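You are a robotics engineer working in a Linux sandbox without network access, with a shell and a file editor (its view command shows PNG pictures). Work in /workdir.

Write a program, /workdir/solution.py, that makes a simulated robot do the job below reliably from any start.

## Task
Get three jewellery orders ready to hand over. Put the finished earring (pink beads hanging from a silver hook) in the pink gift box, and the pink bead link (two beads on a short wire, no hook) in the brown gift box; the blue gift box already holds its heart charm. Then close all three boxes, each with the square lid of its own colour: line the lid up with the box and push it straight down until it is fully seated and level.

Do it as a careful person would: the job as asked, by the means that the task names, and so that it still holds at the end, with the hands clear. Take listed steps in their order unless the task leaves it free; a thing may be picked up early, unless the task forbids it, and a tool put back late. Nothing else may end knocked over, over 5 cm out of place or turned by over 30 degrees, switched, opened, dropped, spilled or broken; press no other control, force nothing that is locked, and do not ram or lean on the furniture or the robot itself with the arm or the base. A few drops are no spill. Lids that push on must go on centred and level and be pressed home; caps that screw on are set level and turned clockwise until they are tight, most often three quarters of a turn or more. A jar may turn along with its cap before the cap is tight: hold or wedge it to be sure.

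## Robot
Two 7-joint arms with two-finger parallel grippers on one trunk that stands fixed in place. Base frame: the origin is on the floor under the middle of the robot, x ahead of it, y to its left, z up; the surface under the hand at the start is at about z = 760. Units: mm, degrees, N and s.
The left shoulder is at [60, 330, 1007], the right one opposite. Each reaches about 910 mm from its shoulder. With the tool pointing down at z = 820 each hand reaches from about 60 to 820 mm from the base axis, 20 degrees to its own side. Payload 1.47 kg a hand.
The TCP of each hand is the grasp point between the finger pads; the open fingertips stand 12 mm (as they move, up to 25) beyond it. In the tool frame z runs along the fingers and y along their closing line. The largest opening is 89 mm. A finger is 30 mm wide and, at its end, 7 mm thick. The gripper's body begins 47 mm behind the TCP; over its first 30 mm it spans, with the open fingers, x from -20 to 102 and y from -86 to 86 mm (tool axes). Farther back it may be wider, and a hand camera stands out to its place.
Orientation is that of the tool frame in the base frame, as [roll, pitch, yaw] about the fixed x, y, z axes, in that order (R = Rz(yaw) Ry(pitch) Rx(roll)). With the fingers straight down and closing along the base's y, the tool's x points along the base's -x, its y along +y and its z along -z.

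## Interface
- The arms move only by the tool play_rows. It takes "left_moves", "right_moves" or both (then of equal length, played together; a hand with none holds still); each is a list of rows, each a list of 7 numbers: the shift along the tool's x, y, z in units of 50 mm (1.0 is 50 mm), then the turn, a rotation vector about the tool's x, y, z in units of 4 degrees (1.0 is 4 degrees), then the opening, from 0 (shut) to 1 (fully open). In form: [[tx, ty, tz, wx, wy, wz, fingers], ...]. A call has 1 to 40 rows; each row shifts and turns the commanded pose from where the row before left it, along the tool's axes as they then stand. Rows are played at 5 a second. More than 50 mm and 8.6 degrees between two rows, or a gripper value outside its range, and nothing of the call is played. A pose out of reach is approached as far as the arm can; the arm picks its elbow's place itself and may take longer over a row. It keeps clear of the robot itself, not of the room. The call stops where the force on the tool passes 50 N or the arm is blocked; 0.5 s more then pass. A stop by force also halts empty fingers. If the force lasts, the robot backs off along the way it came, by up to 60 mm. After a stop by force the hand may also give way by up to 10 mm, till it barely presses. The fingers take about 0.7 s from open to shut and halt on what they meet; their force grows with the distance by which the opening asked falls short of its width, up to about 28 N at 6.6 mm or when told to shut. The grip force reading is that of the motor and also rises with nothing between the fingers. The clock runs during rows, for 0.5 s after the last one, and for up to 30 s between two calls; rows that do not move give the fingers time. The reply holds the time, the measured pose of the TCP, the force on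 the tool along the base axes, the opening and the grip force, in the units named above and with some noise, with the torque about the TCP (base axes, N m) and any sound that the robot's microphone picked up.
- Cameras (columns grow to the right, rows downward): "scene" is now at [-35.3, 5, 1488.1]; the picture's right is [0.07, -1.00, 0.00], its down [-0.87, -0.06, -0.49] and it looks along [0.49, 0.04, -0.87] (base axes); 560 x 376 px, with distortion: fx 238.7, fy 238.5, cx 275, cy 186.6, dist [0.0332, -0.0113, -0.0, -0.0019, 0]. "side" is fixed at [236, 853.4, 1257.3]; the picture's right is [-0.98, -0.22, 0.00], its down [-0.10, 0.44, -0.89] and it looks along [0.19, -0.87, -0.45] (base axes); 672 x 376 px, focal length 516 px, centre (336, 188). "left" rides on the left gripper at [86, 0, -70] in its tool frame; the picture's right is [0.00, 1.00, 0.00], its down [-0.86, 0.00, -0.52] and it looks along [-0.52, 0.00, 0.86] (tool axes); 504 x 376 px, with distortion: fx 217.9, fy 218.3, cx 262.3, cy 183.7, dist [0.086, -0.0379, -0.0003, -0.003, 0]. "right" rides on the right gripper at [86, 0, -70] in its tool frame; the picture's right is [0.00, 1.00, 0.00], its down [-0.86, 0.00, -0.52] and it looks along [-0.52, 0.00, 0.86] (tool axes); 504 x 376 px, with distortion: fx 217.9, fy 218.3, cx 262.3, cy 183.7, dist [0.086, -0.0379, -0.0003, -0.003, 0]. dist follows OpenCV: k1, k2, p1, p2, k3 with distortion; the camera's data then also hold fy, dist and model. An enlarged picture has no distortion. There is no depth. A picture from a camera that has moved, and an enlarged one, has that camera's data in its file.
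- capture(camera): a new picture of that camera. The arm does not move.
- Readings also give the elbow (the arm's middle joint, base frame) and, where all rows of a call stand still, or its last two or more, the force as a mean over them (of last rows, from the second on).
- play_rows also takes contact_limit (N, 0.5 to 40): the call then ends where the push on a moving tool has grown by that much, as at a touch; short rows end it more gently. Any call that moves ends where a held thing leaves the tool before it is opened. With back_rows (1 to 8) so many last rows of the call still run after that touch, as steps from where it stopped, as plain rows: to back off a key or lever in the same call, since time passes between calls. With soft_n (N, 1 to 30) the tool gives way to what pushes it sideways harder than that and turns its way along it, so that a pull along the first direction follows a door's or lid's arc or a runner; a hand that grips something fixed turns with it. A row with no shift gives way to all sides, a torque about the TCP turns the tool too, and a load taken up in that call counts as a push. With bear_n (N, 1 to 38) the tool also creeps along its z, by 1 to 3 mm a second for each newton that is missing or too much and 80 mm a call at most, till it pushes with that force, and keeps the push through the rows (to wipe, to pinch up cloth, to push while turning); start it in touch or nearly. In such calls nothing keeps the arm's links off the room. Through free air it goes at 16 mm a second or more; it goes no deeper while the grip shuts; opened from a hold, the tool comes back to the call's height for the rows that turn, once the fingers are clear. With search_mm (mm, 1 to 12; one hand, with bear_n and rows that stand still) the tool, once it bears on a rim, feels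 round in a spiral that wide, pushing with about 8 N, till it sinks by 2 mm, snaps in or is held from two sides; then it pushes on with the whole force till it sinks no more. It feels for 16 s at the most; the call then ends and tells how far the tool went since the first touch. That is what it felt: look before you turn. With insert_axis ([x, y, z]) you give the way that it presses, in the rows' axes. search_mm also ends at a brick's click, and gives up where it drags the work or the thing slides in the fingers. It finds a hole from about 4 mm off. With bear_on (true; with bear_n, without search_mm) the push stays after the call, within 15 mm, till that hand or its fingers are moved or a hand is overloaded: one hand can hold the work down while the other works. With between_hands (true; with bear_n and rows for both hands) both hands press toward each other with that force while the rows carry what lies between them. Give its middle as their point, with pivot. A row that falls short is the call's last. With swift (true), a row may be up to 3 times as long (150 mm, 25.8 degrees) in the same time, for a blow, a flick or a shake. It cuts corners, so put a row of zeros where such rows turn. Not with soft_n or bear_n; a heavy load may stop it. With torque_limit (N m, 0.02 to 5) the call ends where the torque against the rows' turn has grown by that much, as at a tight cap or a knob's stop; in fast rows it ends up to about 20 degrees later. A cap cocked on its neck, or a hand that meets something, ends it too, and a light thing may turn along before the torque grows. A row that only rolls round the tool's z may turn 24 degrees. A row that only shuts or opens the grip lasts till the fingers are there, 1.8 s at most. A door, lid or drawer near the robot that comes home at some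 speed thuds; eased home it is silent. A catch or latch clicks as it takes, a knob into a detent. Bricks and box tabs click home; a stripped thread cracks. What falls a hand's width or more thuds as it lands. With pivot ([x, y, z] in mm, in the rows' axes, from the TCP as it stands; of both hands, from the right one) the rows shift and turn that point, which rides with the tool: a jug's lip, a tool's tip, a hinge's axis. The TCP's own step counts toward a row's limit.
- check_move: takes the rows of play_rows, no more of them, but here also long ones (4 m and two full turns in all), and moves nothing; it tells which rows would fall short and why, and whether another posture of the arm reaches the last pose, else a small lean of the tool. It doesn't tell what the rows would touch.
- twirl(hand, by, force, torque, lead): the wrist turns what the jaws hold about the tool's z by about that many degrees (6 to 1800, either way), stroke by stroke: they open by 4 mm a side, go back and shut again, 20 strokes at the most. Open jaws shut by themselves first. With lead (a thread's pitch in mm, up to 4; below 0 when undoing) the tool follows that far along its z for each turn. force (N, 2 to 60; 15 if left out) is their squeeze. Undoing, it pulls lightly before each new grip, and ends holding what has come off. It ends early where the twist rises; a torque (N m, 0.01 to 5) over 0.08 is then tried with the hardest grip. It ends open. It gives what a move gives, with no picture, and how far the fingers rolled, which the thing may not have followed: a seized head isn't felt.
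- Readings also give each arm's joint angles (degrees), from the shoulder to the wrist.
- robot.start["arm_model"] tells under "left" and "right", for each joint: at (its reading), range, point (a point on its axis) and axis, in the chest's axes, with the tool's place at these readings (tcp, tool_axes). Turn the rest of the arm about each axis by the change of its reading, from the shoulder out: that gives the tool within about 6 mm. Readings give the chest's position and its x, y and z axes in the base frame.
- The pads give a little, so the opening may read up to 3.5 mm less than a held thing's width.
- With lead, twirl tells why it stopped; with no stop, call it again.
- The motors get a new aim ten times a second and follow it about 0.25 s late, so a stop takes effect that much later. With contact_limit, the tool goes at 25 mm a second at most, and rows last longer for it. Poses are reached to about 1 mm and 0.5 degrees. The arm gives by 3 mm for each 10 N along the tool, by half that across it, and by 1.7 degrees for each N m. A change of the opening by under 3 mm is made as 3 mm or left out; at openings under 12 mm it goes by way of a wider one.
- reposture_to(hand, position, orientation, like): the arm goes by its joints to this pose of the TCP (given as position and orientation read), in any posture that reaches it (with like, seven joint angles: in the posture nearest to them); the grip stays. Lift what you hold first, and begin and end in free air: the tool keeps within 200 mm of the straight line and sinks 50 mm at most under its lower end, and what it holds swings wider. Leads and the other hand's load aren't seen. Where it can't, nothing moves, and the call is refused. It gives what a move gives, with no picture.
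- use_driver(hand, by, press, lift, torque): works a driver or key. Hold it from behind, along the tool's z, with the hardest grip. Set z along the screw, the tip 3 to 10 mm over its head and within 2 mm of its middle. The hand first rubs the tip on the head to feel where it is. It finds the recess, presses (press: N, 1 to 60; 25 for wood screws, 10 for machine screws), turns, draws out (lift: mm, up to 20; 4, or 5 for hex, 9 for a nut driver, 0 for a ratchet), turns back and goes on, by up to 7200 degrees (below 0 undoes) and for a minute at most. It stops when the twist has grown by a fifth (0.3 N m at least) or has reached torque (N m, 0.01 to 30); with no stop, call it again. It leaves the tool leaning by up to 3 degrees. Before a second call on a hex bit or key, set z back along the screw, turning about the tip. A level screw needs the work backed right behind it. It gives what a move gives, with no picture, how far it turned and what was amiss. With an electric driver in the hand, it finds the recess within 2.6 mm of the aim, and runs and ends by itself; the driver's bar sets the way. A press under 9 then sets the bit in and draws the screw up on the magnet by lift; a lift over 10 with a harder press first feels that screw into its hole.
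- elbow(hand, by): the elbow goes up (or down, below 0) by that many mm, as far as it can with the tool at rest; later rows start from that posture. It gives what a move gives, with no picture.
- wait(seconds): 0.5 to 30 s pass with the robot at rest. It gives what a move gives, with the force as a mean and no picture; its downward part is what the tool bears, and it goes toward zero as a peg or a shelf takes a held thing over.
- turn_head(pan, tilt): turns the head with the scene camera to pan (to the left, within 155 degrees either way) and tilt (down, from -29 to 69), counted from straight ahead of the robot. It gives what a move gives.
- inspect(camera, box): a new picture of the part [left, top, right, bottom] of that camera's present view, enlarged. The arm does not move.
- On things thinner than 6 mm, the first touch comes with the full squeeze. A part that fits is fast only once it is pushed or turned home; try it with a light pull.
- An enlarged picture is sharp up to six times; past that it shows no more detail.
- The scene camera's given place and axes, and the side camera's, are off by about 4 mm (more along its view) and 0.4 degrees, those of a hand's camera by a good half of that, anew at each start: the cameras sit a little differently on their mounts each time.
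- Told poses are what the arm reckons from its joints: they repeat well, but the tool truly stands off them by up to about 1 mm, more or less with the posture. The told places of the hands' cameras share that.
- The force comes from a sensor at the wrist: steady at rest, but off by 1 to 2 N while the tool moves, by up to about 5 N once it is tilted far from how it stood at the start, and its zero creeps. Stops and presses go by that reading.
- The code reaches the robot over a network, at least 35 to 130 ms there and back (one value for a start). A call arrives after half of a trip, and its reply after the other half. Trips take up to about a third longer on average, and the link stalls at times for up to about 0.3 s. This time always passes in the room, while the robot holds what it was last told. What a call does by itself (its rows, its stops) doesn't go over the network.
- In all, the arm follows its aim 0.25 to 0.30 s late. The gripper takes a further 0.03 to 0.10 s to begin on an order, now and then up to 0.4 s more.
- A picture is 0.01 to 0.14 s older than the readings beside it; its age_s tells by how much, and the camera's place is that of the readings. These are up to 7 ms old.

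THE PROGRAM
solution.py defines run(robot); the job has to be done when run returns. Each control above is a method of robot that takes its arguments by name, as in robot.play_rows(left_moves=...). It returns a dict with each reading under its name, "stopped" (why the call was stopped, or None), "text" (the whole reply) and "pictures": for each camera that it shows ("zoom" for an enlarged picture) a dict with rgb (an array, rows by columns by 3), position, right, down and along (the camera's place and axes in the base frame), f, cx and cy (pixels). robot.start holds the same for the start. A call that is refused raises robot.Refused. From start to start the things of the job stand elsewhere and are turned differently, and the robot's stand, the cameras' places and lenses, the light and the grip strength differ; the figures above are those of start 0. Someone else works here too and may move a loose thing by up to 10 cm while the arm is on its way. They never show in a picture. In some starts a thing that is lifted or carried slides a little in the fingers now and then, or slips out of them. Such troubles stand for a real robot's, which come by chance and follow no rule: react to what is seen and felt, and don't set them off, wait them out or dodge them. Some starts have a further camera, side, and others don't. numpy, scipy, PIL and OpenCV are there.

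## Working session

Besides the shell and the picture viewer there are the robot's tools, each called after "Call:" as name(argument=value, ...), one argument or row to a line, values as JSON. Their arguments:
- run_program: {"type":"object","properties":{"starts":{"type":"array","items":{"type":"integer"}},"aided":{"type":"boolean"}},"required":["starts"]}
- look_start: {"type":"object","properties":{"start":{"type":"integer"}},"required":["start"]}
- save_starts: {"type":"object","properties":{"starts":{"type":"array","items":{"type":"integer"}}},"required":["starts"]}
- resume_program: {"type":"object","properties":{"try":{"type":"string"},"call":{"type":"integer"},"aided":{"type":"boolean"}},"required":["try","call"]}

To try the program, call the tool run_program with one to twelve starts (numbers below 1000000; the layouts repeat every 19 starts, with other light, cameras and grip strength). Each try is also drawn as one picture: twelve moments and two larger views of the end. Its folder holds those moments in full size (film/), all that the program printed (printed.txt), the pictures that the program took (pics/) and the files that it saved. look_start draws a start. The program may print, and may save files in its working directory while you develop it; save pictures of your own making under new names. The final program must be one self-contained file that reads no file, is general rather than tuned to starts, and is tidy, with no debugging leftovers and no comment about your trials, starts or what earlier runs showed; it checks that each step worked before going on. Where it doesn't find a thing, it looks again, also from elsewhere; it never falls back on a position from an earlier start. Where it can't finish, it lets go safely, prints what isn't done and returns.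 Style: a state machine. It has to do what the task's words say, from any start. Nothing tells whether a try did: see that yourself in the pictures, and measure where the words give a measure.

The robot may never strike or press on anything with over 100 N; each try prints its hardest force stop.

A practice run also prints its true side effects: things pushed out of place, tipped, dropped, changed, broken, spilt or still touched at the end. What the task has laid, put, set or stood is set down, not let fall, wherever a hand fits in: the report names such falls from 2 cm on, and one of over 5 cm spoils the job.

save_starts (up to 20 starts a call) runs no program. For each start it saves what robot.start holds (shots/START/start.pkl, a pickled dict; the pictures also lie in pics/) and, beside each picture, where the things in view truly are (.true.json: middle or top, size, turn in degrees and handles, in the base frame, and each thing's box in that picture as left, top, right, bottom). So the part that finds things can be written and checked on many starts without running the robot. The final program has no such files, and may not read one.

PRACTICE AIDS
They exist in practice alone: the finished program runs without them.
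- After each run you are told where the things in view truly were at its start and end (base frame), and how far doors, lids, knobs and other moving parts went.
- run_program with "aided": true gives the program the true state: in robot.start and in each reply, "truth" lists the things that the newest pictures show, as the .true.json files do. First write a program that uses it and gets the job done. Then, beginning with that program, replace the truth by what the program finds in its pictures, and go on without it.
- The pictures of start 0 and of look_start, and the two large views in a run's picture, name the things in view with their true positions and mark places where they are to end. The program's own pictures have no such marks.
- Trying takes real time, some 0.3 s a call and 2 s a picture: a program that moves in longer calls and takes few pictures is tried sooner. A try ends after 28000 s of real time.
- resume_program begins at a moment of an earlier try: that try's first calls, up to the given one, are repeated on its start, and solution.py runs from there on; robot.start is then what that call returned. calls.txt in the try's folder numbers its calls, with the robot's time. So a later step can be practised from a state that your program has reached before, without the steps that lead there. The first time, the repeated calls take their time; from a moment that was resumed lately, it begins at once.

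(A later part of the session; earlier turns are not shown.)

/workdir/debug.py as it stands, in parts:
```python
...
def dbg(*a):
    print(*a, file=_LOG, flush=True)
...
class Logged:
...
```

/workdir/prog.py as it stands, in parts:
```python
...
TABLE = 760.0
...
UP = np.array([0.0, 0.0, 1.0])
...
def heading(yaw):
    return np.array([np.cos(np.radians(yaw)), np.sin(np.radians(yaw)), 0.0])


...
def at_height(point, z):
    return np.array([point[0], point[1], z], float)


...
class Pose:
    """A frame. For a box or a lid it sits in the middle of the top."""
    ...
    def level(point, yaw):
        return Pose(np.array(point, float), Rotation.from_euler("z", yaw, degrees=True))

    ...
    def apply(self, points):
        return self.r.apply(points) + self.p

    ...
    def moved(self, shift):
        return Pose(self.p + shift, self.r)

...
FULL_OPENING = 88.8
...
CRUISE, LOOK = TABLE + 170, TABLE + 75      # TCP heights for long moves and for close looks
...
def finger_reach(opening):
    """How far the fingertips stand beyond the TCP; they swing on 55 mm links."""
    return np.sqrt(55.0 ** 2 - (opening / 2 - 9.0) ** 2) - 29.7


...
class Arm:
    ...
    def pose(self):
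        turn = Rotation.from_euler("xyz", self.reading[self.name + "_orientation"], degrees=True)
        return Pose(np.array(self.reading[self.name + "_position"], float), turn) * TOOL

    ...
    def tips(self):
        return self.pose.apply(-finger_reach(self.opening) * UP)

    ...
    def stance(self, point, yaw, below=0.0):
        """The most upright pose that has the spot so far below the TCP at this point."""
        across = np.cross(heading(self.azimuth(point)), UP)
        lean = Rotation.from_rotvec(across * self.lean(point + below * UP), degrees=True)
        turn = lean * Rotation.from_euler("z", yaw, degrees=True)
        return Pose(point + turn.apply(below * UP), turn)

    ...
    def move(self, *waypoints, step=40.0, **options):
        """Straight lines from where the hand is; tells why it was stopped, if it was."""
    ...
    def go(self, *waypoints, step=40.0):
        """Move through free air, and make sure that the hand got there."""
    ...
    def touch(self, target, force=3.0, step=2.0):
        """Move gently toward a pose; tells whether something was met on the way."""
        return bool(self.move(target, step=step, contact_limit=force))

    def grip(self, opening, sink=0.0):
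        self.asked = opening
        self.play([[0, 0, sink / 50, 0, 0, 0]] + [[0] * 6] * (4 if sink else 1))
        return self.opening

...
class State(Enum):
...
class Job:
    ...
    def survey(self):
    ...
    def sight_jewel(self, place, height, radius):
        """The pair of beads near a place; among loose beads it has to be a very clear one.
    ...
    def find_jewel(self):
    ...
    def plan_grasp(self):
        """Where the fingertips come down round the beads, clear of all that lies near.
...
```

```bash
cd /workdir && sed -n 340,495p control.py
```

```text
        if self.step in ORDERS:
            self.leads += [jewel for jewel in find_jewels(view, low, high, 1.0, 0.25)
                           if any(arm.reaches(jewel.pose.p) for arm in self.arms)]

    def ruled_out(self, point):
        return any(apart(point, spot) < 25 for spot in self.false_leads)

    def in_filled_box(self, point):
        return any(outside(self.boxes[colour], BOX_HALF + 3, point) < 0
                   for piece, colour in ORDERS.items()
                   if piece not in self.todo and colour in self.boxes)

    def open_leads(self):
        """Places where the present piece may lie."""
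        return [lead for lead in self.leads
                if not self.ruled_out(lead.pose.p) and not self.in_filled_box(lead.pose.p)]

    def has_leads(self):
        return self.colour in self.boxes and (
            self.open_leads() if self.step in ORDERS else self.colour in self.lids)

    def survey(self):
        for arm in self.arms:
            arm.park()
        self.robot.turn_head(pan=0, tilt=55)
        tiles = [self.robot.inspect(camera="scene", box=[u, v, u + 140, v + 94])["pictures"]["zoom"]
                 for v in (110, 185) for u in (80, 200, 320)]
        view = View.stitched(tiles)
        self.lids, self.leads = {}, []
        self.note(view, *BENCH, close=False)
        known = ([pose.apply(1.1 * BOX_SOLID) for pose in self.boxes.values()]
                 + [pose.apply(1.1 * LID_SOLID) for pose in self.lids.values()])
        self.clutter = Clutter(view.without(*known), *BENCH, 1.0)
        return State.CHOOSE

    def search(self):
        """Look over the bench with the hand cameras for what the head camera missed."""
        spots = [np.array([x, y, TABLE]) for y in (-130, -400, 130, 400) for x in (400, 650)]
        if self.colour in self.boxes:
            spots.insert(0, self.boxes[self.colour].p)
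        for spot in spots:
            self.take_arm(spot, spot)
            self.arm.hover(spot, self.arm.yaw_for(spot, 0, 1), CRUISE + 30, beyond=50)
            self.note(self.arm.look_around(spot, 150), spot - 190, spot + 190, close=True)
            if self.has_leads():
                return State.CHOOSE
        self.false_leads = []
        raise Setback("a thing is nowhere to be seen")

    def choose(self):
        if not self.todo:
            return State.FINISH
        if not self.has_leads():
            return State.SEARCH
        return State.FIND_JEWEL if self.step in ORDERS else State.FIND_LID

    def roomy_yaw(self, square):
        """The hand's yaw, in line with a box or lid, that leaves the fingers most room."""
        others = [pose for pose in (*self.boxes.values(), *self.lids.values())
                  if apart(pose.p, square.p) > 30]
        finger = patch(FINGER_HALF + 2, LID_HALF + 2, LID_OPENING / 2 + FINGER_THICK_ABOVE + 2)

        def crowding(yaw):
            points = Pose.level(square.p, yaw).apply(np.vstack([finger, -finger]))
            overlap = sum(np.maximum(-outside(pose, LID_HALF, points), 0).sum() for pose in others)
            return max(0.0, overlap + self.clutter.at(points).sum() - 15)

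        first = self.arm.yaw_for(square.p, square.yaw, 90)
        yaws = sorted((first, first + 90 * self.arm.side), key=crowding)
        return yaws[any(apart(failed, square.p) < 10 for failed in self.failed_grasps[-1:])
                    and len(self.failed_grasps) % 2]

    def free_spot(self):
        """A bare place that both hands reach, no nearer the bench's edge than the boxes are."""
        pad = patch(60, -60, 60)[::7]
        squares = [*self.boxes.values(), *self.lids.values()]
        edge = min(square.p[0] for square in squares)
        spots = [np.array([edge + x, y, TABLE])
                 for x in range(0, 241, 20) for y in range(-200, 201, 20)]
        spots = [spot for spot in spots if all(arm.reaches(spot, 5) for arm in self.arms)]
        return min(spots, key=lambda spot: self.clutter.at(spot + pad).sum() + sum(
            np.count_nonzero(outside(square, LID_HALF + 15, spot + pad) < 0) for square in squares))

    # Carrying
    def held(self):
        return self.arm.pose * self.load.in_hand

    def sight_box(self, expected, radius):
        """The box of the present colour near its last place, as the hand camera sees it now."""
        point = expected.p
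        lid = [self.held().apply(LID_SOLID)] if self.step in HUES else []
        self.view = self.arm.look(np.vstack([point + block(radius, radius, 0, 0), *lid]))
        if lid:
            lid = [self.measure_held_lid().apply(LID_SOLID)]
        elif self.arm.opening < BEAD_RADIUS:
            raise Setback("it slipped out of the fingers")
        others = [box for colour, box in self.boxes.items() if colour != self.colour]
        for colour, box in find_boxes(self.view.without(*lid), point - radius - 25,
                                      point + radius + 25, True, [expected]):
            if colour == self.colour or not (colour or any(apart(box.p, o.p) < 40 for o in others)):
                return box
        return None

    def scan_for_box(self, expected, yaw, height):
        for beyond in (40, 110, -30, 180):
            self.arm.hover(expected.p, yaw, height, beyond, step=25)
            box = self.sight_box(expected, 150)
            if box:
                return box
        del self.boxes[self.colour]
        raise Setback(f"the {self.colour} box is not where it was")

    def approach_box(self, height):
        """Stand just beyond the box, in line with it, till two looks at it agree."""
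        box, last = self.boxes[self.colour], None
        for _ in range(6):
            if not self.arm.reaches(box.p, 12):
                self.load.lay_at = Pose.level(self.free_spot(), 0)
                raise Setback(f"the {self.colour} box is out of this hand's reach")
            roomy = self.roomy_yaw(self.boxes[self.colour])
            yaw = roomy + wrap(box.yaw - roomy, 90)
            self.arm.hover(box.p, yaw, height, 40, step=25)
            box = self.sight_box(box, 50) or self.scan_for_box(box, yaw, height)
            if apart(box.p, self.boxes[self.colour].p) > 20:
                self.boxes[self.colour] = Pose.level(at_height(box.p, RIM), box.yaw)
            elif last and apart(box.p, last.p) < 0.8:
                self.box = Pose.level(box.p, yaw + wrap(box.yaw - yaw, 90))
                return
            last = box
        raise Setback(f"the {self.colour} box can't be measured")

    def let_go(self, opening):
        self.arm.grip(opening)
        self.load = None
        self.arm.go(self.arm.pose.moved(25 * UP), self.arm.above(self.arm.pose, LOOK + 10), step=15)
        self.arm.asked = FULL_OPENING

    # Jewellery
    def in_own_box(self, jewel):
        box = self.boxes[self.colour]
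        return outside(box, BOX_HALF, jewel.pose.p) < 0 and not self.ruled_out(box.p)

    def is_wanted(self, jewel):
        only_one_left = self.step == "link" and not self.given_up
        return (jewel.kind == self.step or self.in_own_box(jewel)
                or only_one_left and not self.in_filled_box(jewel.pose.p))

    def sight_jewel(self, place, height, radius):
        """The pair of beads near a place; among loose beads it has to be a very clear one.

        Near a box, whose wall may hide them, a second look comes from right above.
        """
        point, seen = place.p, None
        near_box = any(apart(box.p, point) < radius + 60 for box in self.boxes.values())
        for beyond in (0, 65)[:1 + near_box]:
            self.arm.hover(point, self.arm.yaw_for(point, place.yaw, 180), height, beyond)
```

```bash
cd /workdir && for d in runs/030_start*; do echo $d; grep -c RES $d/log.txt; grep RES $d/log.txt | awk '{k=$2; n[k]++; s[k]+=$6; if($7<4.5)m[k]++} END{for(k in n) print k, n[k], s[k], m[k]+0}'; grep -n "50 N" $d/log.txt | cut -c1-300; done; cat build.sh; cat debug.py
```

```text
runs/030_start104
60
A 15 0 0
B 15 0 0
C 15 0 0
D 15 0 0
runs/030_start105
18
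A 5 0 0
B 5 1 1
C 4 0 0
D 4 0 1
353:    343.1 play r n=2  pos=[540.4, -367.4, 788.1] rpy=[-0.5, 0.2, -90.2] F=[0.0, 0.5, 0.9] T=[-0.1, 0.05, 0.0] op=0.0/19.8 j=-50,26,46,125,-30,40,-73 stopped in row 1 (right hand): the force on the tool passed its limit at 50 N (the reading
runs/030_start107
60
A 15 2 1
B 15 0 0
C 15 0 0
D 15 0 0
230:    252.3 play r n=2  pos=[568.6, -150.7, 786.8] rpy=[0.3, -0.2, -65.7] F=[-0.1, -0.1, -0.2] T=[0.02, -0.01, 0.0] op=5.7/25.7 j=-17,35,40,110,-30,46,-75 stopped in row 1 (right hand): the force on the tool passed its limit at 50 N (the reading
runs/030_start111
24
A 7 1 1
B 6 0 0
C 5 0 0
D 6 0 0
434:    498.6 play r n=2  pos=[746.6, -159.6, 786.4] rpy=[0.5, -0.2, -168.4] F=[0.8, -0.7, 0.9] T=[0.1, 0.08, -0.03] op=0.0/21.3 j=9,63,10,50,-9,67,6 stopped in row 2 (right hand): the force on the tool passed its limit at 50 N (the reading
#!/bin/bash
# ./build.sh dev | final
cd /workdir
if [ "$1" = final ]; then cat vision.py control.py > solution.py; else cat vision.py control.py debug.py $2 > solution.py; fi
cat vision.py control.py > prog.py
python3 -m py_compile solution.py && wc -l solution.py


# ---- development wrapper (not part of the final program)
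import pickle, time, sys, re, traceback
_LOG = open("log.txt", "w")
_PICS = []
TRIES = 4
def dbg(*a):
    print(*a, file=_LOG, flush=True)
def _fmt(p):
    if p is None: return "None"
    e = p.r.as_euler("xyz", degrees=True)
    return "(%.2f %.2f %.2f | %.2f %.2f %.2f)" % (*p.p, *e)
class Logged:
    def __init__(s, robot):
        s.r = robot; s.start = robot.start; s.Refused = robot.Refused; s.truth = {}
    def __getattr__(s, name):
        f = getattr(s.r, name)
        def call(**kw):
            r = f(**kw)
            if name in ("play_rows", "reposture_to", "wait"):
                h = kw.get("hand") or ("left" if "left_moves" in kw else "right")
                rows = kw.get(h + "_moves", [])
                o = {k: v for k, v in kw.items() if k not in (h + "_moves", "position", "orientation", "like", "hand")}
                e = r[h + "_orientation"]
                dbg("   %6.1f %s %s n=%d %s pos=%s rpy=%s F=%s T=%s op=%s/%s j=%s %s" % (r["clock"], name[:4], h[0], len(rows), o or "", r[h + "_position"],
                    [round(wrap(e[0] - 180), 1), e[1], round(wrap(e[2] - 180), 1)], r[h + "_force"], r[h + "_torque"], r[h + "_opening"], r[h + "_grasp_force"], ",".join("%.0f" % q for q in r[h + "_joint angles"]), (r["stopped"] or "")[:90]))
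                m = re.search(r"(?i)[^\n]*(sound|heard|click|thud|out of reach)[^\n]*", r["text"])
                if m: dbg("   SOUND", m.group(0)[-150:])
            return r
        return call
def _wrap_state(name):
    f = getattr(Job, name)
    def g(self):
        dbg("==", name, self.todo[:1])
        t = time.process_time()
        try:
            return f(self)
        except Setback as e:
            dbg("!! setback", e); raise
        except Exception as e:
            dbg("!! CRASH", traceback.format_exc()); raise
        finally:
            if name == "survey":
                dbg("   boxes", {c: _fmt(p) for c, p in self.boxes.items()}, "lids", {c: _fmt(p) for c, p in self.lids.items()})
                dbg("   leads", [(j.pose.p[:2].round().tolist(), round(j.score, 2), len(j.wire)) for j in self.leads])
            if name in ("find_jewel", "pick_jewel", "find_dropped") and self.jewel: dbg("   jewel", _fmt(self.jewel.pose), round(self.jewel.score, 2), len(self.jewel.wire))
            if name in ("align_lid", "put_jewel"): dbg("   box", _fmt(self.box), "in_hand", self.load and _fmt(self.load.in_hand))
            if name == "find_lid": dbg("   lid", _fmt(self.lid))
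    setattr(Job, name, g)
for _s in State:
    _wrap_state(_s.name.lower())
def _wrap_fit(name):
    f = globals()[name]
    def g(view, *a, **k):
        r = f(view, *a, **k)
        if sys._getframe(1).f_code.co_name not in ("find_boxes", "find_lid", "<listcomp>"):
            dbg("   ", name, _fmt(r.pose), "share %.2f len %.0f" % (r.share, r.length))
        return r
    globals()[name] = g
_wrap_fit("fit_lid"); _wrap_fit("fit_box")
_rf = refit_lid
def refit_lid(view, pose, *a):
    r = _rf(view, pose, *a)
    if sys._getframe(1).f_code.co_name == "lid_has_shifted":
        dbg("    SHIFT", _fmt(pose.inverse() * r.pose), "%.2f share %.2f" % (np.abs(r.pose.apply(LID_SOLID) - pose.apply(LID_SOLID)).max(), r.share))
    return r
_sl = Job.sight_lid
def _sight_lid(self, p, radius):
    r = _sl(self, p, radius); dbg("    sight_lid", sys._getframe(1).f_code.co_name, radius, _fmt(r)); return r
Job.sight_lid = _sight_lid
_se = Arm.settle
def _settle(self, target, points):
    e0 = (self.pose.apply(points) - target.apply(points)).mean(0)
    _se(self, target, points)
    dbg("    SETTLE", e0.round(2), target.r.inv().apply((self.pose.apply(points) - target.apply(points)).mean(0)).round(2), _fmt(target.inverse() * self.pose))
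Arm.settle = _settle
_pic = Arm.picture_of
def _picture_of(self, points):
    v = _pic(self, points)
    fr = sys._getframe(1); names = []
    while fr and len(names) < 6:
        names.append(fr.f_code.co_name); fr = fr.f_back
    _PICS.append(dict(rgb=v.rgb.astype(np.uint8), origin=v.origin, axes=v.axes, f=v.f, centre=v.centre, hand=self.pose.p, quat=self.pose.r.as_quat(), opening=self.opening, grey=self.grey, names=names, arm=self.name, clock=self.reading.get("clock")))
    dbg("    pic", len(_PICS) - 1, names[:3])
    return v
Arm.picture_of = _picture_of
_cal = Arm.calibrate
def _calibrate(self):
    _cal(self); dbg("    mount", self.name, round(self.match,2), self.mount.p.round(2))
Arm.calibrate = _calibrate
_plan = Job.plan_grasp
def _plan_grasp(self):
    r = _plan(self); dbg("    grasp", (self.jewel.pose.inverse().apply(r[0])).round(1), "turn", round(wrap(r[1] - self.jewel.pose.yaw, 180)), "opening", r[2]); return r
Job.plan_grasp = _plan_grasp
_fj = find_jewels
def find_jewels(view, low, high, step, least):
    r = _fj(view, low, high, step, min(least, 0.2))
    if step < 1: dbg("    jewels", [(j.pose.p[:2].round(1).tolist(), round(j.pose.yaw), round(j.score, 2), len(j.wire)) for j in r[:4]])
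    return [j for j in r if j.score > least]
def run(robot):
    try:
        Job(Logged(robot)).run()
    finally:
        pickle.dump(_PICS, open("pics.pkl", "wb"))

_sb = Job.sight_box
def _sight_box(self, p, radius):
    r = _sb(self, p, radius); dbg("    sight_box", radius, _fmt(r)); return r
Job.sight_box = _sight_box
```

```bash
cd /workdir && grep -B3 "RES" runs/030_start107/log.txt | grep -v "^--" | cut -c1-200 | sed -n 33,72p; grep -B6 -A3 "RES A 759.9 759.9 759.5" runs/030_start107/log.txt | cut -c1-330
```

```text
    176.9 play r n=10 {'contact_limit': 2.5} pos=[558.0, -152.1, 785.3] rpy=[0.0, -0.1, -83.5] F=[-0.1, -0.5, 0.1] T=[0.07, -0.01, -0.01] op=17.6/0.1 j=-18,33,40,113,-30,44,-56 stopped in row 8 (right
    178.1 play r n=2  pos=[558.0, -152.1, 785.3] rpy=[0.0, -0.1, -83.5] F=[-0.1, -0.4, -0.1] T=[0.05, 0.0, -0.01] op=5.7/26.6 j=-18,33,40,113,-30,44,-56 
    179.7 play r n=5  pos=[557.3, -151.5, 810.0] rpy=[0.0, -0.1, -83.5] F=[-0.3, -0.2, -0.2] T=[0.03, -0.04, -0.02] op=5.7/26.0 j=-19,30,42,113,-28,47,-58 
RES A 760.0 760.0 760.3 0 5.7 26.6 0 5.7
    196.4 play r n=1  pos=[562.6, -148.7, 786.5] rpy=[-0.1, 0.1, -57.3] F=[-0.1, -0.3, 0.0] T=[0.05, -0.01, -0.01] op=18.4/0.0 j=-20,36,44,112,-34,46,-80 
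    197.6 play r n=2  pos=[562.6, -148.7, 786.5] rpy=[-0.1, 0.1, -57.3] F=[0.0, -0.3, -0.1] T=[0.04, 0.0, -0.01] op=5.7/26.0 j=-20,36,44,112,-34,46,-80 
    199.2 play r n=5  pos=[562.4, -149.4, 811.6] rpy=[-0.1, 0.1, -57.3] F=[-0.2, -0.4, 0.0] T=[0.06, -0.03, -0.02] op=5.7/26.3 j=-22,33,46,112,-31,49,-82 
RES B 760.2 761.2 761.5 0 5.7 26.0 0 5.7
    214.6 play r n=9 {'contact_limit': 2.5} pos=[566.9, -144.2, 785.2] rpy=[0.2, -0.1, -59.5] F=[-0.3, -0.6, 0.4] T=[0.04, -0.01, 0.0] op=18.4/0.1 j=-18,36,42,110,-33,47,-78 stopped in row 7 (right ha
    216.0 play r n=2  pos=[566.8, -144.2, 785.1] rpy=[-0.2, 0.2, -59.5] F=[0.0, -0.4, -0.1] T=[0.05, 0.0, 0.0] op=5.7/26.6 j=-18,36,42,110,-33,46,-78 
    217.6 play r n=5  pos=[566.2, -144.7, 810.2] rpy=[-0.3, 0.2, -59.5] F=[0.1, -0.4, -0.2] T=[0.06, 0.01, 0.01] op=5.7/27.1 j=-20,33,44,110,-31,49,-80 
RES C 759.9 759.9 760.1 0 5.7 26.6 0 5.7
    233.3 play r n=1  pos=[565.7, -148.9, 786.4] rpy=[0.1, 0.0, -58.4] F=[0.0, -0.3, -0.1] T=[0.05, 0.0, 0.0] op=17.6/0.1 j=-19,35,42,111,-32,46,-80 
    234.5 play r n=2  pos=[565.8, -148.9, 786.4] rpy=[0.1, 0.0, -58.9] F=[-0.1, -0.2, -0.2] T=[0.03, -0.02, -0.01] op=5.7/26.3 j=-19,35,42,111,-32,46,-80 
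    236.1 play r n=5  pos=[566.2, -148.7, 811.4] rpy=[0.1, 0.0, -58.9] F=[-0.2, -0.3, -0.3] T=[0.03, -0.02, 0.0] op=5.7/27.0 j=-20,33,44,110,-30,49,-81 
RES D 760.1 761.1 761.4 0 5.7 26.3 0 5.7
    251.4 play r n=9 {'contact_limit': 2.5} pos=[568.0, -150.8, 785.3] rpy=[0.3, -0.2, -65.7] F=[-0.4, -0.2, 0.0] T=[0.01, -0.02, 0.0] op=17.6/0.0 j=-17,35,40,110,-31,46,-74 stopped in row 8 (right ha
    252.3 play r n=2  pos=[568.6, -150.7, 786.8] rpy=[0.3, -0.2, -65.7] F=[-0.1, -0.1, -0.2] T=[0.02, -0.01, 0.0] op=5.7/25.7 j=-17,35,40,110,-30,46,-75 stopped in row 1 (right hand): the force on the
    253.9 play r n=5  pos=[568.9, -151.1, 811.9] rpy=[0.3, -0.2, -65.7] F=[0.1, -0.1, -0.5] T=[0.02, 0.02, -0.01] op=5.7/25.5 j=-18,32,42,110,-28,49,-76 
RES A 760.0 760.0 761.8 1 5.7 25.7 0 5.7
    267.4 play r n=1  pos=[553.9, -131.1, 786.3] rpy=[0.0, 0.1, -65.0] F=[-0.2, 0.0, -0.3] T=[0.01, -0.03, 0.0] op=18.4/0.0 j=-15,34,40,112,-30,45,-73 
    268.6 play r n=2  pos=[554.0, -131.1, 786.3] rpy=[0.0, 0.1, -65.0] F=[-0.2, -0.2, -0.1] T=[0.02, -0.03, 0.0] op=5.7/26.0 j=-15,34,40,112,-30,45,-73 
    270.2 play r n=5  pos=[553.2, -131.3, 811.9] rpy=[0.0, 0.1, -65.0] F=[-0.1, -0.2, -0.5] T=[0.02, -0.02, 0.0] op=5.7/26.5 j=-17,31,42,112,-28,48,-74 
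RES B 759.9 761.0 761.3 0 5.7 26.0 0 5.7
    286.0 play r n=9 {'contact_limit': 2.5} pos=[565.2, -149.5, 785.3] rpy=[0.1, -0.3, -67.0] F=[-0.2, -0.3, 0.2] T=[0.03, -0.01, 0.01] op=18.4/0.0 j=-16,34,39,111,-29,45,-74 stopped in row 7 (right h
    287.7 play r n=2  pos=[565.1, -149.5, 785.2] rpy=[0.1, -0.3, -66.9] F=[0.0, -0.2, -0.2] T=[0.03, 0.01, 0.01] op=5.7/26.3 j=-16,34,39,111,-29,45,-74 
    289.3 play r n=5  pos=[565.6, -149.4, 810.2] rpy=[0.1, -0.3, -67.0] F=[-0.1, -0.5, -0.2] T=[0.05, -0.02, 0.0] op=5.7/25.7 j=-17,31,41,111,-27,48,-75 
RES C 760.0 760.0 760.2 0 5.7 26.3 0 5.7
    305.8 play r n=1  pos=[566.2, -149.8, 786.3] rpy=[-0.1, -0.3, -74.1] F=[0.1, -0.2, -0.3] T=[0.0, 0.03, 0.01] op=18.4/0.1 j=-15,33,37,111,-28,44,-68 
    307.1 play r n=2  pos=[565.7, -149.6, 786.2] rpy=[0.0, -0.1, -74.3] F=[0.1, -0.1, 0.0] T=[0.03, 0.02, 0.0] op=5.7/25.8 j=-14,33,37,111,-28,44,-67 
    308.7 play r n=5  pos=[565.8, -149.9, 811.8] rpy=[0.0, -0.1, -74.3] F=[0.2, -0.3, -0.5] T=[0.05, 0.04, 0.0] op=5.7/26.2 j=-16,30,39,111,-25,47,-69 
RES D 759.9 761.0 761.2 0 5.7 25.8 0 5.7
    324.1 play r n=9 {'contact_limit': 2.5} pos=[560.8, -152.8, 785.2] rpy=[0.0, 0.1, -78.6] F=[-0.2, -0.5, 0.2] T=[0.11, -0.05, 0.0] op=18.4/0.1 j=-14,32,36,113,-27,44,-64 stopped in row 7 (right han
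    325.2 play r n=2  pos=[557.1, -151.9, 784.1] rpy=[0.9, -0.1, -78.6] F=[-0.1, -0.6, 0.8] T=[0.04, 0.03, -0.01] op=0.0/19.8 j=-14,32,36,113,-26,44,-64 stopped in row 1 (right hand): the force on the
    326.8 play r n=5  pos=[557.7, -151.8, 809.2] rpy=[0.8, -0.2, -78.5] F=[0.0, -0.5, -0.6] T=[0.06, -0.01, -0.01] op=0.0/19.5 j=-15,29,38,112,-24,47,-66 
RES A 759.9 759.9 759.5 1 0.0 19.8 0 0.0
    341.2 play r n=1  pos=[576.3, -123.1, 786.6] rpy=[-0.2, 0.0, -55.0] F=[-0.1, -0.6, -0.2] T=[0.07, -0.02, 0.0] op=18.4/0.0 j=-12,37,38,106,-31,47,-83 
    342.4 play r n=2  pos=[576.5, -122.9, 787.1] rpy=[-0.3, 0.1, -55.0] F=[-0.1, -0.4, 1.6] T=[0.11, -0.09, 0.0] op=5.9/26.4 j=-12,37,38,106,-31,47,-83 
    344.0 play r n=5  pos=[576.0, -123.1, 810.6] rpy=[-0.2, 0.0, -55.1] F=[-0.1, -0.5, -0.6] T=[0.07, -0.01, 0.0] op=5.7/26.1 j=-14,34,40,106,-28,50,-84 
RES B 760.2 761.3 762.1 0 5.9 26.4 0 5.7
    320.3 play r n=2  pos=[563.2, -148.6, 824.8] rpy=[-0.1, 0.1, -74.0] F=[0.0, -0.3, -0.5] T=[0.05, -0.01, 0.0] op=18.4/0.0 j=-16,28,39,111,-24,48,-70 
    321.1 play r n=1  pos=[560.9, -150.2, 797.2] rpy=[0.0, 0.1, -78.6] F=[-0.1, -0.1, -0.6] T=[0.03, -0.01, -0.01] op=18.4/0.1 j=-14,31,37,113,-26,45,-64 
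    322.1 play r n=2 {'contact_limit': 3.0} pos=[559.6, -153.0, 789.9] rpy=[0.0, 0.1, -79.2] F=[0.0, -0.7, -0.2] T=[0.11, 0.01, 0.0] op=18.4/0.1 j=-14,31,36,113,-26,44,-64 
    324.1 play r n=9 {'contact_limit': 2.5} pos=[560.8, -152.8, 785.2] rpy=[0.0, 0.1, -78.6] F=[-0.2, -0.5, 0.2] T=[0.11, -0.05, 0.0] op=18.4/0.1 j=-14,32,36,113,-27,44,-64 stopped in row 7 (right hand): the force on the tool changed by as much as was asked; the 
    325.2 play r n=2  pos=[557.1, -151.9, 784.1] rpy=[0.9, -0.1, -78.6] F=[-0.1, -0.6, 0.8] T=[0.04, 0.03, -0.01] op=0.0/19.8 j=-14,32,36,113,-26,44,-64 stopped in row 1 (right hand): the force on the tool passed its limit at 65 N (the reading
    326.8 play r n=5  pos=[557.7, -151.8, 809.2] rpy=[0.8, -0.2, -78.5] F=[0.0, -0.5, -0.6] T=[0.06, -0.01, -0.01] op=0.0/19.5 j=-15,29,38,112,-24,47,-66 
RES A 759.9 759.9 759.5 1 0.0 19.8 0 0.0
    327.7 play r n=1  pos=[558.4, -134.8, 809.8] rpy=[-0.1, 0.0, -79.0] F=[0.0, -0.3, -0.4] T=[0.06, 0.0, 0.0] op=0.0/19.8 j=-13,30,37,112,-24,46,-63 
    329.3 play r n=5 {'contact_limit': 3.0} pos=[557.9, -135.8, 789.9] rpy=[0.0, 0.1, -78.5] F=[0.0, -0.6, -0.3] T=[0.08, 0.02, -0.01] op=0.0/19.9 j=-12,32,36,112,-26,44,-62 
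    330.7 play r n=4 {'contact_limit': 3.0} pos=[559.0, -135.2, 784.5] rpy=[0.0, 0.1, -79.0] F=[0.0, -0.4, -0.4] T=[0.07, 0.0, 0.0] op=0.0/19.5 j=-11,33,35,112,-27,44,-62 
```

```bash
cd /workdir; cat inj.py
```

```text
# ---- practice only: let go once in each step
import random
TRIES = 6
_J = {}
_hover = Arm.hover
def _drop(arm):
    was = arm.asked
    arm.grip(was + (12 if was < 20 else 6)); arm.play([[0] * 6] * 2); arm.grip(was)
    dbg("!! INJECT", _J["job"].step, _J["mode"], _fmt(arm.pose))
    raise Setback("*")
def _hover2(self, point, yaw, height=LOOK, beyond=0.0, step=40.0):
    job = _J["job"]
    if sys._getframe(1).f_code.co_name == "approach_box" and job.step not in _J and job.step in _J["steps"]:
        _J[job.step] = 1
        u = _J["rng"].random(); _J["mode"] = "mid" if u < 0.45 else "hover"
        if u < 0.45:
            f = _J["rng"].uniform(0.15, 0.95)
            p = self.pose.p + f * (point + beyond * heading(yaw) - self.pose.p)
            y0 = self.coordinates(self.pose)[5]
            _hover(self, p, y0 + f * wrap(yaw - y0), height, 0, step)
        else:
            _hover(self, point, yaw, height, beyond, step)
        _drop(self)
    _hover(self, point, yaw, height, beyond, step)
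Arm.hover = _hover2
_as = Job.after_setback
def _after(self, trouble):
    import io, contextlib
    with contextlib.redirect_stdout(io.StringIO()):
        return _as(self, trouble)
Job.after_setback = _after
def run(robot):
    job = _J["job"] = Job(Logged(robot))
    _J["rng"] = random.Random(str(robot.start["left_position"])); _J["steps"] = STEPS
    job.todo = list(STEPS)
    try:
        job.run()
    finally:
        pickle.dump(_PICS, open("pics.pkl", "wb"))
```

```bash
cd /workdir && for d in runs/02[348]_start*; do echo -n "$(basename $d) "; grep -o "op=[56]\.[0-9]/[0-9.]*" $d/log.txt | head -3 | tr '\n' ' '; grep -c "limit at" $d/log.txt; done; grep -l "limit at" runs/0[12]*_start*/log.txt | tr '\n' ' '; grep -h -o "limit at [0-9]* N" runs/0[123]*_start*/log.txt | sort | uniq -c
```

```text
023_start20 op=6.5/27.9 op=6.5/28.0 op=5.7/27.1 1
023_start23 op=6.5/27.6 op=6.5/27.6 op=6.5/27.2 0
023_start24 op=5.6/27.2 op=5.6/27.6 op=5.6/27.3 0
023_start26 op=5.6/22.5 op=5.6/22.3 op=5.6/21.9 0
023_start27 op=6.3/28.2 op=6.3/27.4 op=6.3/27.3 0
023_start28 op=5.8/27.0 op=5.8/27.0 op=5.8/26.9 0
023_start30 op=5.6/27.0 op=5.6/27.0 op=5.6/27.2 0
023_start32 op=5.5/26.9 op=5.5/27.1 op=5.5/27.0 0
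023_start35 op=6.4/27.9 op=6.4/27.3 op=6.4/27.2 0
023_start38 op=6.4/22.8 op=6.4/22.7 op=6.4/22.7 0
023_start39 op=5.6/26.4 op=5.6/27.2 op=5.6/27.1 0
023_start45 op=5.6/26.9 op=5.6/27.0 op=5.6/27.2 0
024_start20 op=5.9/27.2 op=5.9/27.1 op=5.9/27.0 0
024_start21 op=5.6/27.1 op=5.6/26.7 op=5.6/26.9 0
024_start22 op=5.9/27.0 op=5.9/27.2 op=5.9/27.5 0
024_start28 op=5.8/26.9 op=5.8/27.0 op=5.8/27.3 0
024_start32 op=6.4/27.9 op=6.4/27.5 op=6.1/27.1 0
024_start34 op=5.8/27.3 op=5.8/28.0 op=5.8/26.9 0
024_start36 op=6.3/27.4 op=6.3/28.1 op=5.9/27.1 0
024_start53 op=5.6/26.9 op=5.6/26.8 op=5.6/27.0 0
024_start58 op=5.9/27.1 op=5.5/27.3 op=5.5/27.0 0
024_start77 op=6.4/20.7 op=5.6/19.0 op=6.0/20.2 0
028_start100 op=6.5/27.5 op=6.5/28.1 op=5.7/27.7 0
028_start101 op=6.4/27.0 op=6.4/27.0 op=6.1/27.0 0
028_start102 op=5.9/27.2 op=5.9/27.4 op=5.9/27.1 0
028_start103 op=6.4/27.9 op=6.4/27.3 op=5.8/27.2 0
028_start104 op=5.7/24.8 op=5.7/24.0 op=5.7/24.3 0
028_start105 op=6.4/26.2 op=6.4/26.8 op=6.4/26.7 0
028_start106 op=5.4/27.5 op=5.4/27.3 op=5.4/27.0 0
028_start107 op=5.7/26.2 op=5.7/26.4 op=5.7/25.8 1
028_start108 op=6.0/27.0 op=6.0/27.4 op=5.5/27.5 0
028_start109 op=6.5/27.6 op=6.5/27.9 op=6.1/27.9 0
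028_start110 op=6.1/26.9 op=6.1/27.3 op=6.1/27.0 1
028_start111 op=6.0/27.2 op=5.6/26.6 op=5.6/26.8 0
runs/017_start7/log.txt runs/023_start20/log.txt runs/025_start1/log.txt runs/028_start107/log.txt runs/028_start110/log.txt       9 limit at 50 N
      1 limit at 65 N
```

```bash
cd /workdir && cat > exp10.py <<'EOF'

import random
def run(robot):
    job = Job(Logged(robot)); rng = random.Random(1)
    job.survey()
    while job.find_jewel() is not State.PICK_JEWEL: pass
    arm = job.arm; home = job.jewel.pose; place = home
    for k in range(75):
        try:
            arm.asked = FULL_OPENING
            job.jewel = job.sight_jewel(place, LOOK - 10, 30)
            if job.jewel is None or job.jewel.kind != "earring":
                job.jewel = job.sight_jewel(place, LOOK + 25, 90)
                if job.jewel is None: break
                job.jewel = job.sight_jewel(job.jewel.pose, LOOK - 10, 30) or job.jewel
            place = job.jewel.pose
            centre, yaw, opening, leeway = job.plan_grasp()
            centre = centre + rng.uniform(-3, 3) * heading(yaw + 90)
            down = arm.stance(at_height(centre, TABLE), yaw, finger_reach(opening))
            arm.grip(opening); arm.go(down.moved(12 * UP))
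            arm.touch(down.moved(5 * UP), step=5) or arm.touch(down.moved(-4 * UP), 2.5, 1.0)
            z0 = arm.tips[2]; p0 = arm.pose.p; mode = "AEG"[k % 3]
            if z0 < TABLE + 2.5:
                if mode == "A": arm.grip(0.0)
                elif mode == "E": arm.grip(3.4)
                else: arm.grip(9.0); arm.grip(3.4)
                r = arm.reading; s1 = bool(r["stopped"]); w = arm.opening; g = r[arm.name + "_grasp_force"]; z2 = arm.tips[2]
                jump = np.linalg.norm(arm.pose.p - p0)
                s2 = arm.move(arm.pose.moved(25 * UP), step=6)
                dbg("RES", mode, "%.1f %.1f %.1f" % (z0, jump, z2), int(s1), w, g, int(bool(s2)), arm.opening)
                back = arm.stance(at_height(home.p, TABLE), yaw, finger_reach(0))
                held = arm.opening > 4.2
                if held:
                    arm.move(back.moved(25 * UP)); arm.touch(back.moved(5 * UP), step=5) or arm.touch(back, step=1.5)
                    if arm.tips[2] > TABLE + 6:
                        arm.move(arm.pose.moved(-14 * (job.jewel.pose.r.apply([1., 0, 0]))), step=1.5, bear_n=3); arm.touch(arm.pose.moved((TABLE - arm.tips[2]) * UP), step=1.5)
                    dbg("END", mode, arm.opening)
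                place = Pose.level(arm.tips, place.yaw)
                arm.grip(15.0)
            arm.go(arm.pose.moved(30 * UP))
        except Setback as e:
            dbg("!!", e); arm.grip(15.0); arm.move(arm.pose.moved(30 * UP))
EOF
./build.sh dev exp10.py
```

```text
1484 solution.py
```

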